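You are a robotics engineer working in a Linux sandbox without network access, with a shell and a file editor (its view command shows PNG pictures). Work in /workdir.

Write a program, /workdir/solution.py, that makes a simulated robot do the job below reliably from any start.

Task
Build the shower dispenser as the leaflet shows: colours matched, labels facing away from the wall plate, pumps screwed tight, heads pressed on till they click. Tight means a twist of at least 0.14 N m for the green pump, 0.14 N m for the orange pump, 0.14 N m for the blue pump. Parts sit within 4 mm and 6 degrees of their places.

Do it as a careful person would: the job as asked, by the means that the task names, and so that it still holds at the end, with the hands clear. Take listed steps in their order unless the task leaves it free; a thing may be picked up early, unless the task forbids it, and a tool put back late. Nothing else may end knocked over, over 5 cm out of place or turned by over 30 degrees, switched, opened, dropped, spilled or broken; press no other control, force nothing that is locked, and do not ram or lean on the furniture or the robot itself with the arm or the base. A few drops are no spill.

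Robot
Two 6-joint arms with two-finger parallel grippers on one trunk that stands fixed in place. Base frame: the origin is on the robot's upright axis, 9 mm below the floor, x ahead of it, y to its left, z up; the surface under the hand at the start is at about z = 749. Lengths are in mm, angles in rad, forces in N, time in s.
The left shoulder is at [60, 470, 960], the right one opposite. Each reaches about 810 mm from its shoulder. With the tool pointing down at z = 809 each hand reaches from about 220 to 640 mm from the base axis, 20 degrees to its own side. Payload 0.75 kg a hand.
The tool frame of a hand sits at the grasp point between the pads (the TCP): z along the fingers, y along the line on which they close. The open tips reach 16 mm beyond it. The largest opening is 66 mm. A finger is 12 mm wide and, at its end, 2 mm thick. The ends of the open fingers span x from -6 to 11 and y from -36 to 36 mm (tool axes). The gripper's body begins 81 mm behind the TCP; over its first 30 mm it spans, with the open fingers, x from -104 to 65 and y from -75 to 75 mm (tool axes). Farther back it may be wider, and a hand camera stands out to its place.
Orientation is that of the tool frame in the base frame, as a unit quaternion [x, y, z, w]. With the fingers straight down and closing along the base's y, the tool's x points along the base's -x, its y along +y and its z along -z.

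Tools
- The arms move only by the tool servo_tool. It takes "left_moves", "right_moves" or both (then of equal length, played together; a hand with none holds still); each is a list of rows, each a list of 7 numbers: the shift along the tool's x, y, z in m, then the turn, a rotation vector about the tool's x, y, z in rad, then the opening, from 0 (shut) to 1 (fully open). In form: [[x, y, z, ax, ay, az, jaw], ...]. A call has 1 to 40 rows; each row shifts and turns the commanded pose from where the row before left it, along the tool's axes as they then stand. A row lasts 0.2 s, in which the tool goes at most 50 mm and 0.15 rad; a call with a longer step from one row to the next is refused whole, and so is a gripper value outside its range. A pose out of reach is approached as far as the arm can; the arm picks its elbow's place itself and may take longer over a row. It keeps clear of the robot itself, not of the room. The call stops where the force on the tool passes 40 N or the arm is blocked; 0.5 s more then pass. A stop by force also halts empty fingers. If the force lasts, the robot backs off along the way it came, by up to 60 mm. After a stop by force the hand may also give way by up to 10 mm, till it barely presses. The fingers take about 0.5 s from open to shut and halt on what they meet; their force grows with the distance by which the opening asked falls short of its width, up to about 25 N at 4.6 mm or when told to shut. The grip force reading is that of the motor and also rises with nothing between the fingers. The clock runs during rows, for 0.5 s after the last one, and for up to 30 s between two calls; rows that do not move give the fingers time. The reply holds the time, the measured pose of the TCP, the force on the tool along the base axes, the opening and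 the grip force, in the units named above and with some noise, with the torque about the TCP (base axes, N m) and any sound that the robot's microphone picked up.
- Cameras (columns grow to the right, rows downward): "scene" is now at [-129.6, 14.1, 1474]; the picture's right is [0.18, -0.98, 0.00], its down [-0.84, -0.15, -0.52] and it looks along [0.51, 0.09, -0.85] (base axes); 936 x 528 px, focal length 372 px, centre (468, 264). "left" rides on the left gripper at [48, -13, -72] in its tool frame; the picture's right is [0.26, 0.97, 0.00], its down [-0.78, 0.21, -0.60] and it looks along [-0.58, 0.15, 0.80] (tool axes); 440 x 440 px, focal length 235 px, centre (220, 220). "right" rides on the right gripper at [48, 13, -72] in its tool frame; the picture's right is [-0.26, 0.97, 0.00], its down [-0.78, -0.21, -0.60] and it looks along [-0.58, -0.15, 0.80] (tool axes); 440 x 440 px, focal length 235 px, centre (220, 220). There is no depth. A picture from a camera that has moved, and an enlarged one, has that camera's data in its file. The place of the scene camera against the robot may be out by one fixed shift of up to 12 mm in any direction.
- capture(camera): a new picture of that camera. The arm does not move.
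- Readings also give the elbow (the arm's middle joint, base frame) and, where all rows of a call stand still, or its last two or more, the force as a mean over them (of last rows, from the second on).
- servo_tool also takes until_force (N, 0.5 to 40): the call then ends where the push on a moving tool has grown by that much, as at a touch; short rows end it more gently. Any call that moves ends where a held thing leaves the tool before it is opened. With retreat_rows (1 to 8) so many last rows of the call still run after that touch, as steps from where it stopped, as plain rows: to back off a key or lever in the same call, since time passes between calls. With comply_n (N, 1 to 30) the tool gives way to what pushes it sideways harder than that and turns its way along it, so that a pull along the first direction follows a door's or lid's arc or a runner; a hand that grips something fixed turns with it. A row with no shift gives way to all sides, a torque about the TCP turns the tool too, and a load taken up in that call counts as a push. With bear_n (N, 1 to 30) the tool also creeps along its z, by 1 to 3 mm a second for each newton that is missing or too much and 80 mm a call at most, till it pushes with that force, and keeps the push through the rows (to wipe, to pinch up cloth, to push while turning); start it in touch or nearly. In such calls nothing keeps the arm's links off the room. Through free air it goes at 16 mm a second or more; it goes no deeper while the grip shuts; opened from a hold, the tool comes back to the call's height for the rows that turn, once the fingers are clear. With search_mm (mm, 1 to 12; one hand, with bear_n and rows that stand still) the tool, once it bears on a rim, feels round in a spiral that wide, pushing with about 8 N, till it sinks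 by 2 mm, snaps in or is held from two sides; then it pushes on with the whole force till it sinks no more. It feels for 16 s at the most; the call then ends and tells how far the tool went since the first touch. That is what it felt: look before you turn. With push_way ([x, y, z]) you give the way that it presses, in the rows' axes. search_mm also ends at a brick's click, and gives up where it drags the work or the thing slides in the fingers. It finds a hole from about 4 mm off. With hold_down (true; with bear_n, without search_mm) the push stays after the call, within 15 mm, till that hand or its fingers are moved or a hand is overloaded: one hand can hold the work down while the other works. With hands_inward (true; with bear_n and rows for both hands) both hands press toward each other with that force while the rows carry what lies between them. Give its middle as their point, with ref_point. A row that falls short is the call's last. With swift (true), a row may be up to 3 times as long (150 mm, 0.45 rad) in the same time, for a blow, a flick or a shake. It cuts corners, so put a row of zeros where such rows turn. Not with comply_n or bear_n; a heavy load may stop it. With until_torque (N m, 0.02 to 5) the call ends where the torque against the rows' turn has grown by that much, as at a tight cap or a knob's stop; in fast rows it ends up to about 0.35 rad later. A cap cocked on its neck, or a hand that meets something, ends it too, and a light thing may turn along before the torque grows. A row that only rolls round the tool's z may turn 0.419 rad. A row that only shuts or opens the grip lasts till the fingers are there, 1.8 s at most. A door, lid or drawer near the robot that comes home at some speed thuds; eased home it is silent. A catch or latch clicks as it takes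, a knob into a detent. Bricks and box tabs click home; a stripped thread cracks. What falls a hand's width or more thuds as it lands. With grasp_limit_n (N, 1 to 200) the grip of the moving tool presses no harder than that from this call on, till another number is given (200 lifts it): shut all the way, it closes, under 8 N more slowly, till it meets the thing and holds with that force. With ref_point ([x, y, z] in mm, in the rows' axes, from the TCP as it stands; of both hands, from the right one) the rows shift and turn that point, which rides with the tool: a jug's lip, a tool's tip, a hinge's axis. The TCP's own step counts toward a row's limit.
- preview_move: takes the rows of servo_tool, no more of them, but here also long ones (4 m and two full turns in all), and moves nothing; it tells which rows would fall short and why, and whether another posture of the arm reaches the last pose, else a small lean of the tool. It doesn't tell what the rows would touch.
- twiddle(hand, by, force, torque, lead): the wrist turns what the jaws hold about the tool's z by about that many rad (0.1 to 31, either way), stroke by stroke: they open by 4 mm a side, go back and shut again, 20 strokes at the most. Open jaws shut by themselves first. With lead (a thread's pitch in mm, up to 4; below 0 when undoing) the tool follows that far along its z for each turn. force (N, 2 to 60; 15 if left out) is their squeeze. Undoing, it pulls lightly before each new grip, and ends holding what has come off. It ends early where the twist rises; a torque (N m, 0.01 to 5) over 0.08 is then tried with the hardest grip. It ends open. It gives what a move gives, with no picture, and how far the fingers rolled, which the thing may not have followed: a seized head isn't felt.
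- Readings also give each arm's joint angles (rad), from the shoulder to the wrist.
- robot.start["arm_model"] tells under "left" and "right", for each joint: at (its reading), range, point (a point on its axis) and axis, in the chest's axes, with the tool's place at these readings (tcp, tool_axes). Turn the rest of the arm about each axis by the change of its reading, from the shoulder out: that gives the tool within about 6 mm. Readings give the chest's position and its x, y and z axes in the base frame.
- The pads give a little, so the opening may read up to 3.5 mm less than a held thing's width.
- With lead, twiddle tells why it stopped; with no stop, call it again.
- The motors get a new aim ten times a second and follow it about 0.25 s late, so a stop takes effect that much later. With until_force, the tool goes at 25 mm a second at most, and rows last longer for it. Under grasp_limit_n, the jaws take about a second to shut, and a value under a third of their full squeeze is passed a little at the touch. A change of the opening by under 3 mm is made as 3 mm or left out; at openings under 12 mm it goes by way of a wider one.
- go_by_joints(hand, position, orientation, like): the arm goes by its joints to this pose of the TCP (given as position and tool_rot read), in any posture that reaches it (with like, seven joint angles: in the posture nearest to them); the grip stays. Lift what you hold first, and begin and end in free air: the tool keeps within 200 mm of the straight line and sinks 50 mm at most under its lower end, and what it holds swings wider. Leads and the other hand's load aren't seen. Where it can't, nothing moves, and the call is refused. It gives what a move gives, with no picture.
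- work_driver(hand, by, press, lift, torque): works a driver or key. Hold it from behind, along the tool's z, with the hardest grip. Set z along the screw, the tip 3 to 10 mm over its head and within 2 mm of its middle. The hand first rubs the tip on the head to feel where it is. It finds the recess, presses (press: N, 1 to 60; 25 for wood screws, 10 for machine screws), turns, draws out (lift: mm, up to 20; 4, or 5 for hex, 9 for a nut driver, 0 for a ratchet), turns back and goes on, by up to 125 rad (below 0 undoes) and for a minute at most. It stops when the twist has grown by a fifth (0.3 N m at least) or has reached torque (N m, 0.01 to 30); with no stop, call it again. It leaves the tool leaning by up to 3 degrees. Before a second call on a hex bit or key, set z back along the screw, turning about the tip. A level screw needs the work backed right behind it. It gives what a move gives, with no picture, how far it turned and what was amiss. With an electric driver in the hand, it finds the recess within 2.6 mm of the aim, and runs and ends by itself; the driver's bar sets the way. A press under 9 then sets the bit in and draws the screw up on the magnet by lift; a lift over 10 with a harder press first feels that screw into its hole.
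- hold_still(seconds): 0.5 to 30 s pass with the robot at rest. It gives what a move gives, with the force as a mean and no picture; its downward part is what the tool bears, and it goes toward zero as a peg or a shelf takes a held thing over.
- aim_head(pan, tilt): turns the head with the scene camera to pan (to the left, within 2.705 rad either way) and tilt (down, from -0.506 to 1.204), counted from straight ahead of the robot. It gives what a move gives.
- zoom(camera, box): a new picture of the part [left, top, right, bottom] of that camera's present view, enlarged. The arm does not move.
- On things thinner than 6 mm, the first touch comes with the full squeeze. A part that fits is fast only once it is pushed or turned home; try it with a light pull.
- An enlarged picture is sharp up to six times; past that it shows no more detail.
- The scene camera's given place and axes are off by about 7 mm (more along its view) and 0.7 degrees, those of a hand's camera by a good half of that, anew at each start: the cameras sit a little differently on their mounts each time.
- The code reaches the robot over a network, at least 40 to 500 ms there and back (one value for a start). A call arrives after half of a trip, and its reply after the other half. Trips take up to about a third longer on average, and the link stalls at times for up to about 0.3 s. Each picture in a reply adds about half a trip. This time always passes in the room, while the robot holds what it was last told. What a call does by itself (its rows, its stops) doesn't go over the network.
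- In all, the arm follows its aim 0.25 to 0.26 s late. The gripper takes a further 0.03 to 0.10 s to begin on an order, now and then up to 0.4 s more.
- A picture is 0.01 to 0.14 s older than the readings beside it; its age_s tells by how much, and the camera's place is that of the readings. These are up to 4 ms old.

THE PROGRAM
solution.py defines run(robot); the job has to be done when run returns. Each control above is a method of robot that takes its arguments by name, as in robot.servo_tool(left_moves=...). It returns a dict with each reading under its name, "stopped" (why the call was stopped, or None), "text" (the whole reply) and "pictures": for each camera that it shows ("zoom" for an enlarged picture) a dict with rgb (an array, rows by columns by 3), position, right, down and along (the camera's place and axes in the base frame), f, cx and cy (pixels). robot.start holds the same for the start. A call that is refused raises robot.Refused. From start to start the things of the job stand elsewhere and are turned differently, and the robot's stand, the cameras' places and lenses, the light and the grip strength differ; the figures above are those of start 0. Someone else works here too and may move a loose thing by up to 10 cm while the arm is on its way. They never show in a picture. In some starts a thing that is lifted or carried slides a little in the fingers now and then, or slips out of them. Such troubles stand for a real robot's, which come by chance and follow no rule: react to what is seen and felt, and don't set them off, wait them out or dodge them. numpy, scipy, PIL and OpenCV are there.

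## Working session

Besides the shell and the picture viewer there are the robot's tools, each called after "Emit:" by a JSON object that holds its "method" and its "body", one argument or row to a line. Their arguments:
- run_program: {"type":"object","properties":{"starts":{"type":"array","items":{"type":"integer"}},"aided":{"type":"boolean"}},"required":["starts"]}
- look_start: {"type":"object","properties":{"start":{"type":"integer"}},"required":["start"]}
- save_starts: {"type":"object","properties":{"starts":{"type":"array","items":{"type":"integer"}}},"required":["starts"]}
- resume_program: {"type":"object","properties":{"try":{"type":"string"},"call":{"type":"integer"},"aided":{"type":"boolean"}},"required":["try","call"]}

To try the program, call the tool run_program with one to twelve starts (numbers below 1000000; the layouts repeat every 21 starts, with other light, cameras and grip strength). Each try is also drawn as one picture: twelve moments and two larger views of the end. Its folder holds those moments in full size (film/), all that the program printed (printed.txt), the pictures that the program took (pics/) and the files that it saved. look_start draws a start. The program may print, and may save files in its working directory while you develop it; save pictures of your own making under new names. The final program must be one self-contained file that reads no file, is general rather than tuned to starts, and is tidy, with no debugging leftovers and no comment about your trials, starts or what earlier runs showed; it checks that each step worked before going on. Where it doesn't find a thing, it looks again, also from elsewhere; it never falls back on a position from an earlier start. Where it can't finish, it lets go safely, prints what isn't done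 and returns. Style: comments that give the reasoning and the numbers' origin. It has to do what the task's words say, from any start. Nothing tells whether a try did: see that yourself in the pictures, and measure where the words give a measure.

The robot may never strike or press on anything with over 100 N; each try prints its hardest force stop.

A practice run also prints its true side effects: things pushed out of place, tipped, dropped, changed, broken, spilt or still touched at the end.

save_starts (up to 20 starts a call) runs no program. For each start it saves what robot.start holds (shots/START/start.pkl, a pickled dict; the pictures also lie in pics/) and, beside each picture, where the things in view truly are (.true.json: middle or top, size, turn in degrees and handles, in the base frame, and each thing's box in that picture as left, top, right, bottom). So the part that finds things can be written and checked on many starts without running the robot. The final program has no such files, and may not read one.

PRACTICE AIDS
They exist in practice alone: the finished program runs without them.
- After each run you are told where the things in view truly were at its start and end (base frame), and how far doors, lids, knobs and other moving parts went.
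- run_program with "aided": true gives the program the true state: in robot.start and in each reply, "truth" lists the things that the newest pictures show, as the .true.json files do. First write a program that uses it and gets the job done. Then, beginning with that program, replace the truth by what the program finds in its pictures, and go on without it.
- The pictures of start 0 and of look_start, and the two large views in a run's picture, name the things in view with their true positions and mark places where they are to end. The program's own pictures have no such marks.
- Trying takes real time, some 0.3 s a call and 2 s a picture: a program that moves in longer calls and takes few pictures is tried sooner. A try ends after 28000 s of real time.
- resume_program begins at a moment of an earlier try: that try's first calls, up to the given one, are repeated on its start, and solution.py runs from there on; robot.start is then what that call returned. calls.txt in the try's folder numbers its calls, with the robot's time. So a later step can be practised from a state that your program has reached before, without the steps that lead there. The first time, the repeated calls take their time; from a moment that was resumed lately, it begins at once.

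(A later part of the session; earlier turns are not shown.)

Emit:
{"method": "run_program", "body": {
  "starts": [281,282,283,284,285,286,287,288,289,290]
}}

```text
start 281: the program ran to its end; ended at 1555 s after 838 calls; force stops 0; side effects: none; picture: runs/116_start281/film.png
truly, at the start (base frame, mm): dispenser bracket middle [631.0, -201.0, 779.0], turned 104.0 degrees; shampoo bottle middle [671.0, 116.0, 816.0], turned -6.0 degrees; green collar middle [490.0, 19.0, 748.0], turned -20.0 degrees; conditioner bottle middle [419.0, 107.0, 816.0], turned -8.0 degrees; orange collar middle [496.0, 217.0, 748.0], turned -57.0 degrees; body wash bottle middle [636.0, -29.0, 816.0], turned -165.0 degrees; blue collar middle [724.0, 267.0, 748.0], turned -7.0 degrees; neck plate middle [412.0, -130.0, 752.0], turned 113.0 degrees; green pump middle [274.0, -566.0, 755.0], turned -147.0 degrees; green pump head middle [611.0, -396.0, 753.0], turned -99.0 degrees; orange pump middle [404.0, -374.0, 756.0], turned -58.0 degrees; orange pump head middle [468.0, -662.0, 753.0], turned -32.0 degrees; blue pump middle [463.0, -496.0, 756.0], turned -175.0 degrees
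truly, at the end (base frame, mm): dispenser bracket middle [444.0, -156.0, 779.0], turned 134.0 degrees; shampoo bottle middle [497.0, -208.0, 820.0], turned 134.0 degrees; green collar middle [497.0, -208.0, 871.0], turned -43.0 degrees; conditioner bottle middle [445.0, -155.0, 820.0], turned 133.0 degrees; orange collar middle [445.0, -154.0, 871.0], turned -10.0 degrees; body wash bottle middle [393.0, -101.0, 820.0], turned 133.0 degrees; blue collar middle [393.0, -100.0, 871.0], turned -75.0 degrees; neck plate middle [445.0, -154.0, 859.0], turned 134.0 degrees; green pump middle [497.0, -208.0, 841.0], turned -149.0 degrees; green pump head middle [505.0, -200.0, 916.0], turned 134.0 degrees; orange pump middle [445.0, -155.0, 841.0], turned 137.0 degrees; orange pump head middle [454.0, -147.0, 916.0], turned 133.0 degrees; blue pump middle [393.0, -101.0, 841.0], turned 133.0 degrees; blue pump head middle [401.0, -92.0, 916.0], turned 135.0 degrees
The dispenser is built.

start 282: the program ran to its end; ended at 1546 s after 870 calls; force stops 0; side effects: none; picture: runs/116_start282/film.png
truly, at the start (base frame, mm): dispenser bracket middle [505.0, -20.0, 785.0], turned 180.0 degrees; shampoo bottle middle [561.0, 394.0, 822.0], turned 97.0 degrees; green collar middle [388.0, 54.0, 754.0], turned -160.0 degrees; conditioner bottle middle [333.0, 325.0, 822.0], turned 124.0 degrees; orange collar middle [606.0, 146.0, 754.0], turned -30.0 degrees; body wash bottle middle [519.0, 181.0, 822.0], turned -1.0 degrees; blue collar middle [556.0, 247.0, 754.0], turned 4.0 degrees; neck plate middle [287.0, 123.0, 758.0], turned 95.0 degrees; green pump middle [454.0, -568.0, 762.0], turned 29.0 degrees; green pump head middle [441.0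, -213.0, 759.0], turned -25.0 degrees; orange pump middle [280.0, -170.0, 762.0], turned -156.0 degrees; orange pump head middle [311.0, -511.0, 759.0], turned -38.0 degrees; blue pump middle [304.0, -394.0, 761.0], turned 177.0 degrees; blue pump head middle [424.0, -418.0, 759.0], turned -16.0 degrees
truly, at the end (base frame, mm): dispenser bracket middle [361.0, -160.0, 785.0], turned 60.0 degrees; shampoo bottle middle [325.0, -226.0, 826.0], turned 59.0 degrees; green collar middle [324.0, -226.0, 877.0], turned 98.0 degrees; conditioner bottle middle [363.0, -161.0, 826.0], turned 58.0 degrees; orange collar middle [362.0, -161.0, 877.0], turned -21.0 degrees; body wash bottle middle [400.0, -97.0, 826.0], turned 58.0 degrees; blue collar middle [400.0, -97.0, 877.0], turned 13.0 degrees; neck plate middle [362.0, -162.0, 865.0], turned -121.0 degrees; green pump middle [325.0, -226.0, 847.0], turned 164.0 degrees; green pump head middle [334.0, -232.0, 922.0], turned 59.0 degrees; orange pump middle [363.0, -161.0, 847.0], turned 136.0 degrees; orange pump head middle [373.0, -167.0, 923.0], turned 61.0 degrees; blue pump middle [400.0, -97.0, 847.0], turned -150.0 degrees; blue pump head middle [410.0, -103.0, 923.0], turned 61.0 degrees
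Trying to put the orange bottle in: the orange bottle does not sit right
Trying to put the orange collar on: the orange collar has turned too far in the fingers
The dispenser is built.

start 283: the program ran to its end; ended at 1918 s after 989 calls; force stops 0; side effects: none; picture: runs/116_start283/film.png
truly, at the start (base frame, mm): dispenser bracket middle [570.0, 42.0, 780.0], turned 95.0 degrees; shampoo bottle middle [449.0, 202.0, 817.0], turned -11.0 degrees; green collar middle [366.0, 356.0, 749.0], turned 167.0 degrees; conditioner bottle middle [398.0, 105.0, 817.0], turned 67.0 degrees; orange collar middle [623.0, 303.0, 749.0], turned -3.0 degrees; body wash bottle middle [477.0, -25.0, 817.0], turned 161.0 degrees; blue collar middle [494.0, 289.0, 749.0], turned 145.0 degrees; neck plate middle [377.0, -203.0, 753.0], turned -172.0 degrees; green pump middle [436.0, -360.0, 756.0], turned 162.0 degrees; green pump head middle [345.0, -316.0, 754.0], turned 145.0 degrees; orange pump middle [355.0, -491.0, 757.0], turned -81.0 degrees; orange pump head middle [472.0, -544.0, 754.0], turned -94.0 degrees; blue pump middle [639.0, -213.0, 756.0], turned 127.0 degrees; blue pump head middle [611.0, -353.0, 754.0], turned -174.0 degrees
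truly, at the end (base frame, mm): dispenser bracket middle [320.0, 123.0, 780.0], turned 90.0 degrees; shampoo bottle middle [322.0, 48.0, 821.0], turned 90.0 degrees; green collar middle [323.0, 48.0, 872.0], turned -91.0 degrees; conditioner bottle middle [322.0, 122.0, 821.0], turned 89.0 degrees; orange collar middle [322.0, 123.0, 872.0], turned -86.0 degrees; body wash bottle middle [322.0, 199.0, 821.0], turned 88.0 degrees; blue collar middle [322.0, 198.0, 872.0], turned -131.0 degrees; neck plate middle [322.0, 123.0, 860.0], turned 90.0 degrees; green pump middle [322.0, 48.0, 842.0], turned -55.0 degrees; green pump head middle [334.0, 48.0, 917.0], turned 91.0 degrees; orange pump middle [322.0, 122.0, 842.0], turned -157.0 degrees; orange pump head middle [334.0, 122.0, 917.0], turned 88.0 degrees; blue pump middle [322.0, 199.0, 842.0], turned -41.0 degrees; blue pump head middle [333.0, 199.0, 917.0], turned 90.0 degrees
Trying to stand the bracket within reach: the left arm was stopped: stopped in row 25 (left hand): the held thing left the tool; the commanded pose is now the measured one
Trying to put the blue collar on: the blue collar does not sit right
Trying to press the orange head on: the orange head has moved
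The dispenser is built.

start 284: the program ran to its end; ended at 1797 s after 884 calls; force stops 0; side effects: none; picture: runs/116_start284/film.png
truly, at the start (base frame, mm): dispenser bracket middle [509.0, 55.0, 782.0], turned 166.0 degrees; shampoo bottle middle [623.0, 208.0, 820.0], turned 62.0 degrees; green collar middle [497.0, 457.0, 752.0], turned -26.0 degrees; conditioner bottle middle [668.0, 327.0, 820.0], turned -9.0 degrees; orange collar middle [498.0, 332.0, 752.0], turned -116.0 degrees; body wash bottle middle [445.0, 241.0, 820.0], turned -67.0 degrees; blue collar middle [390.0, 334.0, 752.0], turned -44.0 degrees; neck plate middle [323.0, 82.0, 755.0], turned -96.0 degrees; green pump middle [601.0, -432.0, 759.0], turned -141.0 degrees; green pump head middle [466.0, -427.0, 756.0], turned 164.0 degrees; orange pump middle [439.0, -170.0, 759.0], turned 139.0 degrees; orange pump head middle [492.0, -177.0, 756.0], turned -86.0 degrees; blue pump middle [406.0, -177.0, 759.0], turned 118.0 degrees; blue pump head middle [614.0, -82.0, 756.0], turned 18.0 degrees
truly, at the end (base frame, mm): dispenser bracket middle [315.0, 120.0, 782.0], turned 89.0 degrees; shampoo bottle middle [315.0, 45.0, 824.0], turned 89.0 degrees; green collar middle [315.0, 46.0, 875.0], turned 81.0 degrees; conditioner bottle middle [317.0, 120.0, 824.0], turned 87.0 degrees; orange collar middle [317.0, 120.0, 875.0], turned 137.0 degrees; body wash bottle middle [319.0, 195.0, 824.0], turned 87.0 degrees; blue collar middle [319.0, 195.0, 875.0], turned 164.0 degrees; neck plate middle [317.0, 121.0, 862.0], turned 89.0 degrees; green pump middle [315.0, 45.0, 845.0], turned -56.0 degrees; green pump head middle [327.0, 45.0, 920.0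], turned 89.0 degrees; orange pump middle [317.0, 120.0, 845.0], turned -164.0 degrees; orange pump head middle [329.0, 120.0, 920.0], turned 88.0 degrees; blue pump middle [319.0, 195.0, 845.0], turned 67.0 degrees; blue pump head middle [330.0, 195.0, 920.0], turned 90.0 degrees
Trying to stand the bracket within reach: the left arm was stopped: stopped in row 1 (left hand): the held thing left the tool; the commanded pose is now the measured one
The dispenser is built.

start 285: the program ran to its end; ended at 1500 s after 888 calls; force stops 0; side effects: none; picture: runs/116_start285/film.png
truly, at the start (base frame, mm): dispenser bracket middle [394.0, -108.0, 775.0], turned 67.0 degrees; shampoo bottle middle [391.0, 265.0, 812.0], turned -160.0 degrees; green collar middle [272.0, -9.0, 744.0], turned -71.0 degrees; conditioner bottle middle [517.0, 200.0, 812.0], turned 155.0 degrees; orange collar middle [601.0, 355.0, 744.0], turned -54.0 degrees; body wash bottle middle [431.0, 358.0, 812.0], turned 133.0 degrees; blue collar middle [632.0, 267.0, 744.0], turned 5.0 degrees; neck plate middle [555.0, -110.0, 748.0], turned 82.0 degrees; green pump middle [516.0, -198.0, 758.0], turned 169.0 degrees; green pump head middle [574.0, -412.0, 749.0], turned 117.0 degrees; orange pump middle [316.0, -469.0, 751.0], turned 144.0 degrees; orange pump head middle [284.0, -128.0, 749.0], turned -87.0 degrees; blue pump middle [271.0, -178.0, 751.0], turned -179.0 degrees; blue pump head middle [264.0, -217.0, 748.0], turned 139.0 degrees
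truly, at the end (base frame, mm): dispenser bracket middle [422.0, 120.0, 775.0], turned 43.0 degrees; shampoo bottle middle [367.0, 68.0, 816.0], turned 43.0 degrees; green collar middle [368.0, 69.0, 867.0], turned 78.0 degrees; conditioner bottle middle [423.0, 119.0, 816.0], turned 42.0 degrees; orange collar middle [423.0, 119.0, 867.0], turned 7.0 degrees; body wash bottle middle [478.0, 169.0, 816.0], turned 41.0 degrees; blue collar middle [478.0, 170.0, 867.0], turned 7.0 degrees; neck plate middle [423.0, 119.0, 855.0], turned 42.0 degrees; green pump middle [367.0, 68.0, 837.0], turned -91.0 degrees; green pump head middle [375.0, 59.0, 912.0], turned 41.0 degrees; orange pump middle [423.0, 119.0, 837.0], turned -86.0 degrees; orange pump head middle [430.0, 110.0, 912.0], turned 42.0 degrees; blue pump middle [478.0, 169.0, 837.0], turned 56.0 degrees; blue pump head middle [486.0, 161.0, 912.0], turned 43.0 degrees
The dispenser is built.

start 286: the program ran to its end; ended at 1733 s after 1009 calls; force stops 0; side effects: none; picture: runs/116_start286/film.png
truly, at the start (base frame, mm): dispenser bracket middle [552.0, -339.0, 767.0], turned -96.0 degrees; shampoo bottle middle [597.0, -40.0, 804.0], turned 37.0 degrees; green collar middle [481.0, -92.0, 736.0], turned -70.0 degrees; conditioner bottle middle [371.0, 232.0, 804.0], turned 115.0 degrees; orange collar middle [614.0, 55.0, 736.0], turned -22.0 degrees; body wash bottle middle [699.0, 185.0, 804.0], turned -17.0 degrees; blue collar middle [522.0, 362.0, 736.0], turned 71.0 degrees; neck plate middle [388.0, -39.0, 740.0], turned -95.0 degrees; green pump middle [303.0, -410.0, 744.0], turned -66.0 degrees; green pump head middle [265.0, -400.0, 741.0], turned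 -152.0 degrees; orange pump middle [383.0, -256.0, 744.0], turned -68.0 degrees; orange pump head middle [651.0, -455.0, 741.0], turned -126.0 degrees; blue pump middle [280.0, -309.0, 744.0], turned 19.0 degrees; blue pump head middle [278.0, -246.0, 741.0], turned 157.0 degrees
truly, at the end (base frame, mm): dispenser bracket middle [354.0, -143.0, 767.0], turned -76.0 degrees; shampoo bottle middle [333.0, -71.0, 808.0], turned -76.0 degrees; green collar middle [334.0, -71.0, 859.0], turned -76.0 degrees; conditioner bottle middle [352.0, -144.0, 808.0], turned -77.0 degrees; orange collar middle [352.0, -144.0, 859.0], turned -97.0 degrees; body wash bottle middle [369.0, -216.0, 808.0], turned -76.0 degrees; blue collar middle [369.0, -216.0, 859.0], turned -33.0 degrees; neck plate middle [351.0, -143.0, 847.0], turned 104.0 degrees; green pump middle [333.0, -71.0, 829.0], turned -176.0 degrees; green pump head middle [322.0, -73.0, 904.0], turned -79.0 degrees; orange pump middle [352.0, -144.0, 829.0], turned -42.0 degrees; orange pump head middle [341.0, -147.0, 904.0], turned -76.0 degrees; blue pump middle [369.0, -216.0, 829.0], turned -155.0 degrees; blue pump head middle [358.0, -219.0, 905.0], turned -75.0 degrees
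Trying to stand the bracket within reach: the plate has left the fingers
Trying to put the orange collar on: the orange collar has turned too far in the fingers
Trying to put the blue collar on: the blue collar has turned too far in the fingers
The dispenser is built.

start 287: the program ran to its end; ended at 1465 s after 918 calls; force stops 0; side effects: none; picture: runs/116_start287/film.png
truly, at the start (base frame, mm): dispenser bracket middle [549.0, -133.0, 772.0], turned -80.0 degrees; shampoo bottle middle [712.0, 101.0, 809.0], turned -23.0 degrees; green collar middle [534.0, 96.0, 741.0], turned -74.0 degrees; conditioner bottle middle [599.0, 262.0, 809.0], turned -12.0 degrees; orange collar middle [421.0, 27.0, 741.0], turned -21.0 degrees; body wash bottle middle [632.0, -78.0, 809.0], turned -135.0 degrees; blue collar middle [306.0, 160.0, 741.0], turned -61.0 degrees; neck plate middle [396.0, -140.0, 745.0], turned -78.0 degrees; green pump middle [672.0, -182.0, 749.0], turned -83.0 degrees; green pump head middle [588.0, -318.0, 746.0], turned -153.0 degrees; orange pump middle [382.0, -196.0, 770.0], turned -144.0 degrees; orange pump head middle [479.0, -391.0, 746.0], turned 14.0 degrees; blue pump middle [479.0, -189.0, 760.0], turned 15.0 degrees; blue pump head middle [436.0, -293.0, 746.0], turned 49.0 degrees
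truly, at the end (base frame, mm): dispenser bracket middle [377.0, 239.0, 772.0], turned -47.0 degrees; shampoo bottle middle [324.0, 292.0, 813.0], turned -47.0 degrees; green collar middle [323.0, 292.0, 864.0], turned 44.0 degrees; conditioner bottle middle [375.0, 238.0, 813.0], turned -48.0 degrees; orange collar middle [375.0, 238.0, 864.0], turned 137.0 degrees; body wash bottle middle [428.0, 183.0, 813.0], turned -48.0 degrees; blue collar middle [427.0, 183.0, 864.0], turned -84.0 degrees; neck plate middle [376.0, 237.0, 852.0], turned 134.0 degrees; green pump middle [324.0, 292.0, 834.0], turned 6.0 degrees; green pump head middle [316.0, 284.0, 910.0], turned -45.0 degrees; orange pump middle [375.0, 238.0, 834.0], turned 99.0 degrees; orange pump head middle [366.0, 230.0, 909.0], turned -46.0 degrees; blue pump middle [428.0, 183.0, 834.0], turned -91.0 degrees; blue pump head middle [419.0, 175.0, 910.0], turned -45.0 degrees
The dispenser is built.

start 288: the program ran to its end; ended at 1651 s after 983 calls; force stops 0; side effects: none; picture: runs/116_start288/film.png
truly, at the start (base frame, mm): dispenser bracket middle [482.0, 63.0, 783.0], turned 85.0 degrees; shampoo bottle middle [377.0, 192.0, 821.0], turned -12.0 degrees; green collar middle [586.0, 175.0, 753.0], turned 76.0 degrees; conditioner bottle middle [517.0, 290.0, 821.0], turned -49.0 degrees; orange collar middle [597.0, 45.0, 753.0], turned 45.0 degrees; body wash bottle middle [413.0, 374.0, 821.0], turned 135.0 degrees; blue collar middle [601.0, 284.0, 753.0], turned -140.0 degrees; neck plate middle [343.0, 21.0, 756.0], turned 66.0 degrees; green pump middle [382.0, -494.0, 760.0], turned 171.0 degrees; green pump head middle [461.0, -231.0, 757.0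], turned 14.0 degrees; orange pump middle [457.0, -455.0, 760.0], turned -128.0 degrees; orange pump head middle [647.0, -458.0, 757.0], turned 100.0 degrees; blue pump middle [460.0, -267.0, 760.0], turned -148.0 degrees; blue pump head middle [696.0, -339.0, 757.0], turned 13.0 degrees
truly, at the end (base frame, mm): dispenser bracket middle [357.0, 138.0, 783.0], turned -91.0 degrees; shampoo bottle middle [356.0, 213.0, 825.0], turned -92.0 degrees; green collar middle [356.0, 213.0, 876.0], turned -169.0 degrees; conditioner bottle middle [355.0, 138.0, 825.0], turned -92.0 degrees; orange collar middle [355.0, 138.0, 876.0], turned -46.0 degrees; body wash bottle middle [354.0, 63.0, 825.0], turned -92.0 degrees; blue collar middle [354.0, 64.0, 876.0], turned 95.0 degrees; neck plate middle [355.0, 138.0, 863.0], turned 89.0 degrees; green pump middle [356.0, 213.0, 845.0], turned 20.0 degrees; green pump head middle [345.0, 213.0, 921.0], turned -92.0 degrees; orange pump middle [355.0, 138.0, 845.0], turned -127.0 degrees; orange pump head middle [344.0, 139.0, 921.0], turned -91.0 degrees; blue pump middle [354.0, 63.0, 845.0], turned -142.0 degrees; blue pump head middle [343.0, 63.0, 921.0], turned -91.0 degrees
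Trying to put the neck plate on: the left arm was stopped: stopped in row 5 (left hand): the held thing left the tool; the commanded pose is now the measured one
Trying to put the green pump in: the right arm was stopped: stopped in row 8 (right hand): the held thing left the tool; the commanded pose is now the measured one
The dispenser is built.

start 289: the program ran to its end; ended at 1633 s after 865 calls; force stops 0; side effects: none; picture: runs/116_start289/film.png
truly, at the start (base frame, mm): dispenser bracket middle [576.0, -27.0, 782.0], turned -91.0 degrees; shampoo bottle middle [625.0, 304.0, 820.0], turned 147.0 degrees; green collar middle [312.0, 368.0, 752.0], turned -86.0 degrees; conditioner bottle middle [432.0, 460.0, 820.0], turned 134.0 degrees; orange collar middle [555.0, 367.0, 752.0], turned 93.0 degrees; body wash bottle middle [315.0, 505.0, 820.0], turned 156.0 degrees; blue collar middle [312.0, 286.0, 752.0], turned -70.0 degrees; neck plate middle [457.0, 182.0, 755.0], turned -28.0 degrees; green pump middle [675.0, -310.0, 759.0], turned 44.0 degrees; green pump head middle [599.0, -397.0, 756.0], turned -104.0 degrees; orange pump middle [360.0, -90.0, 759.0], turned 129.0 degrees; orange pump head middle [491.0, -91.0, 756.0], turned 0.0 degrees; blue pump middle [681.0, -378.0, 759.0], turned -53.0 degrees; blue pump head middle [412.0, -72.0, 756.0], turned 179.0 degrees
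truly, at the end (base frame, mm): dispenser bracket middle [446.0, -319.0, 782.0], turned 104.0 degrees; shampoo bottle middle [465.0, -391.0, 824.0], turned 103.0 degrees; green collar middle [465.0, -392.0, 875.0], turned 85.0 degrees; conditioner bottle middle [448.0, -318.0, 824.0], turned 103.0 degrees; orange collar middle [448.0, -319.0, 875.0], turned 20.0 degrees; body wash bottle middle [430.0, -246.0, 824.0], turned 103.0 degrees; blue collar middle [430.0, -246.0, 875.0], turned 8.0 degrees; neck plate middle [448.0, -320.0, 862.0], turned -76.0 degrees; green pump middle [465.0, -391.0, 844.0], turned 82.0 degrees; green pump head middle [476.0, -388.0, 920.0], turned 106.0 degrees; orange pump middle [448.0, -318.0, 844.0], turned -158.0 degrees; orange pump head middle [459.0, -316.0, 920.0], turned 104.0 degrees; blue pump middle [430.0, -246.0, 844.0], turned 70.0 degrees; blue pump head middle [441.0, -243.0, 920.0], turned 105.0 degrees
The dispenser is built.

start 290: the program ran to its end; ended at 1487 s after 892 calls; force stops 0; side effects: none; picture: runs/116_start290/film.png
truly, at the start (base frame, mm): dispenser bracket middle [523.0, -156.0, 785.0], turned -103.0 degrees; shampoo bottle middle [551.0, 264.0, 822.0], turned 175.0 degrees; green collar middle [419.0, 224.0, 754.0], turned 150.0 degrees; conditioner bottle middle [657.0, 280.0, 822.0], turned 162.0 degrees; orange collar middle [429.0, 136.0, 754.0], turned -19.0 degrees; body wash bottle middle [725.0, 108.0, 822.0], turned 159.0 degrees; blue collar middle [544.0, 153.0, 754.0], turned 87.0 degrees; neck plate middle [437.0, -70.0, 758.0], turned 92.0 degrees; green pump middle [298.0, -358.0, 761.0], turned 174.0 degrees; orange pump middle [619.0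, -84.0, 762.0], turned 59.0 degrees; orange pump head middle [309.0, -530.0, 759.0], turned 44.0 degrees; blue pump middle [305.0, -216.0, 761.0], turned 172.0 degrees; blue pump head middle [621.0, -299.0, 759.0], turned -3.0 degrees
truly, at the end (base frame, mm): dispenser bracket middle [415.0, -301.0, 785.0], turned 75.0 degrees; shampoo bottle middle [397.0, -373.0, 826.0], turned 75.0 degrees; green collar middle [397.0, -372.0, 877.0], turned -178.0 degrees; conditioner bottle middle [416.0, -300.0, 826.0], turned 75.0 degrees; orange collar middle [416.0, -301.0, 877.0], turned -170.0 degrees; body wash bottle middle [436.0, -229.0, 826.0], turned 74.0 degrees; blue collar middle [437.0, -229.0, 877.0], turned 147.0 degrees; neck plate middle [416.0, -301.0, 865.0], turned -106.0 degrees; green pump middle [397.0, -373.0, 847.0], turned -64.0 degrees; green pump head middle [408.0, -376.0, 922.0], turned 75.0 degrees; orange pump middle [416.0, -300.0, 847.0], turned -129.0 degrees; orange pump head middle [427.0, -303.0, 922.0], turned 75.0 degrees; blue pump middle [436.0, -229.0, 847.0], turned 109.0 degrees; blue pump head middle [447.0, -232.0, 922.0], turned 75.0 degrees
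Trying to stand the bracket within reach: no grasp takes the green head to its place
The dispenser is built.
```

```bash
cd /workdir && cmp solution.py runs/116_start290/solution.py && echo "same file as run 116"; grep -cE "pickle|open\(|imread|imwrite|truth" solution.py; grep -h "Trying" runs/116_*/printed.txt | sed -E 's/^Trying to [^:]*: //; s/.*held thing left.*/held thing left the tool/; s/(green|orange|blue) //' | sort | uniq -c; rm -rf runs/116_*/pics
```

```text
same file as run 116
0
      4 held thing left the tool
      1 no grasp takes the head to its place
      1 the bottle does not sit right
      1 the collar does not sit right
      3 the collar has turned too far in the fingers
      1 the head has moved
      1 the plate has left the fingers
```

View /workdir/runs/116_start288/film.png

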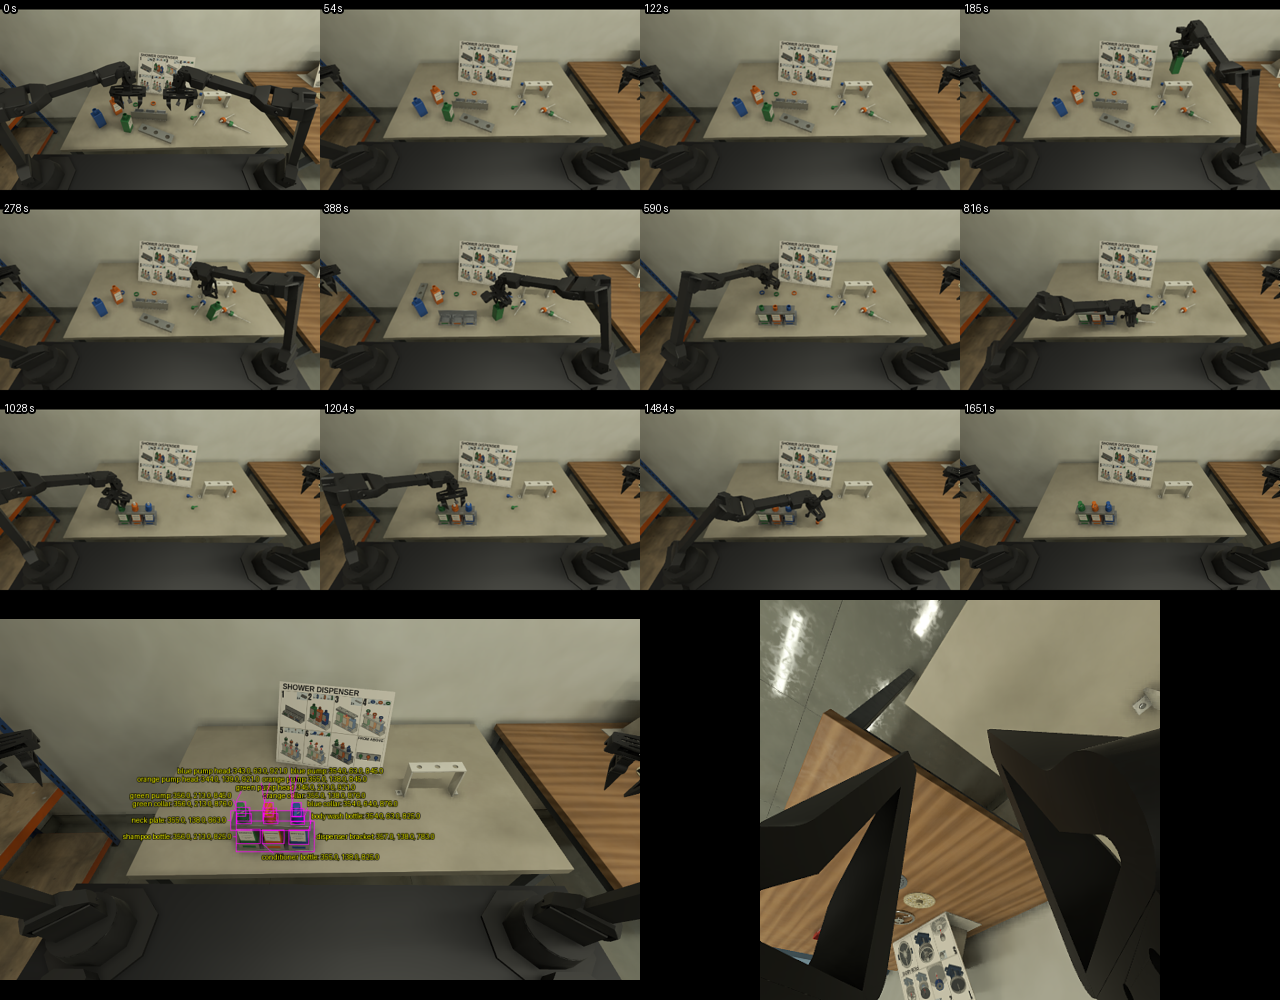

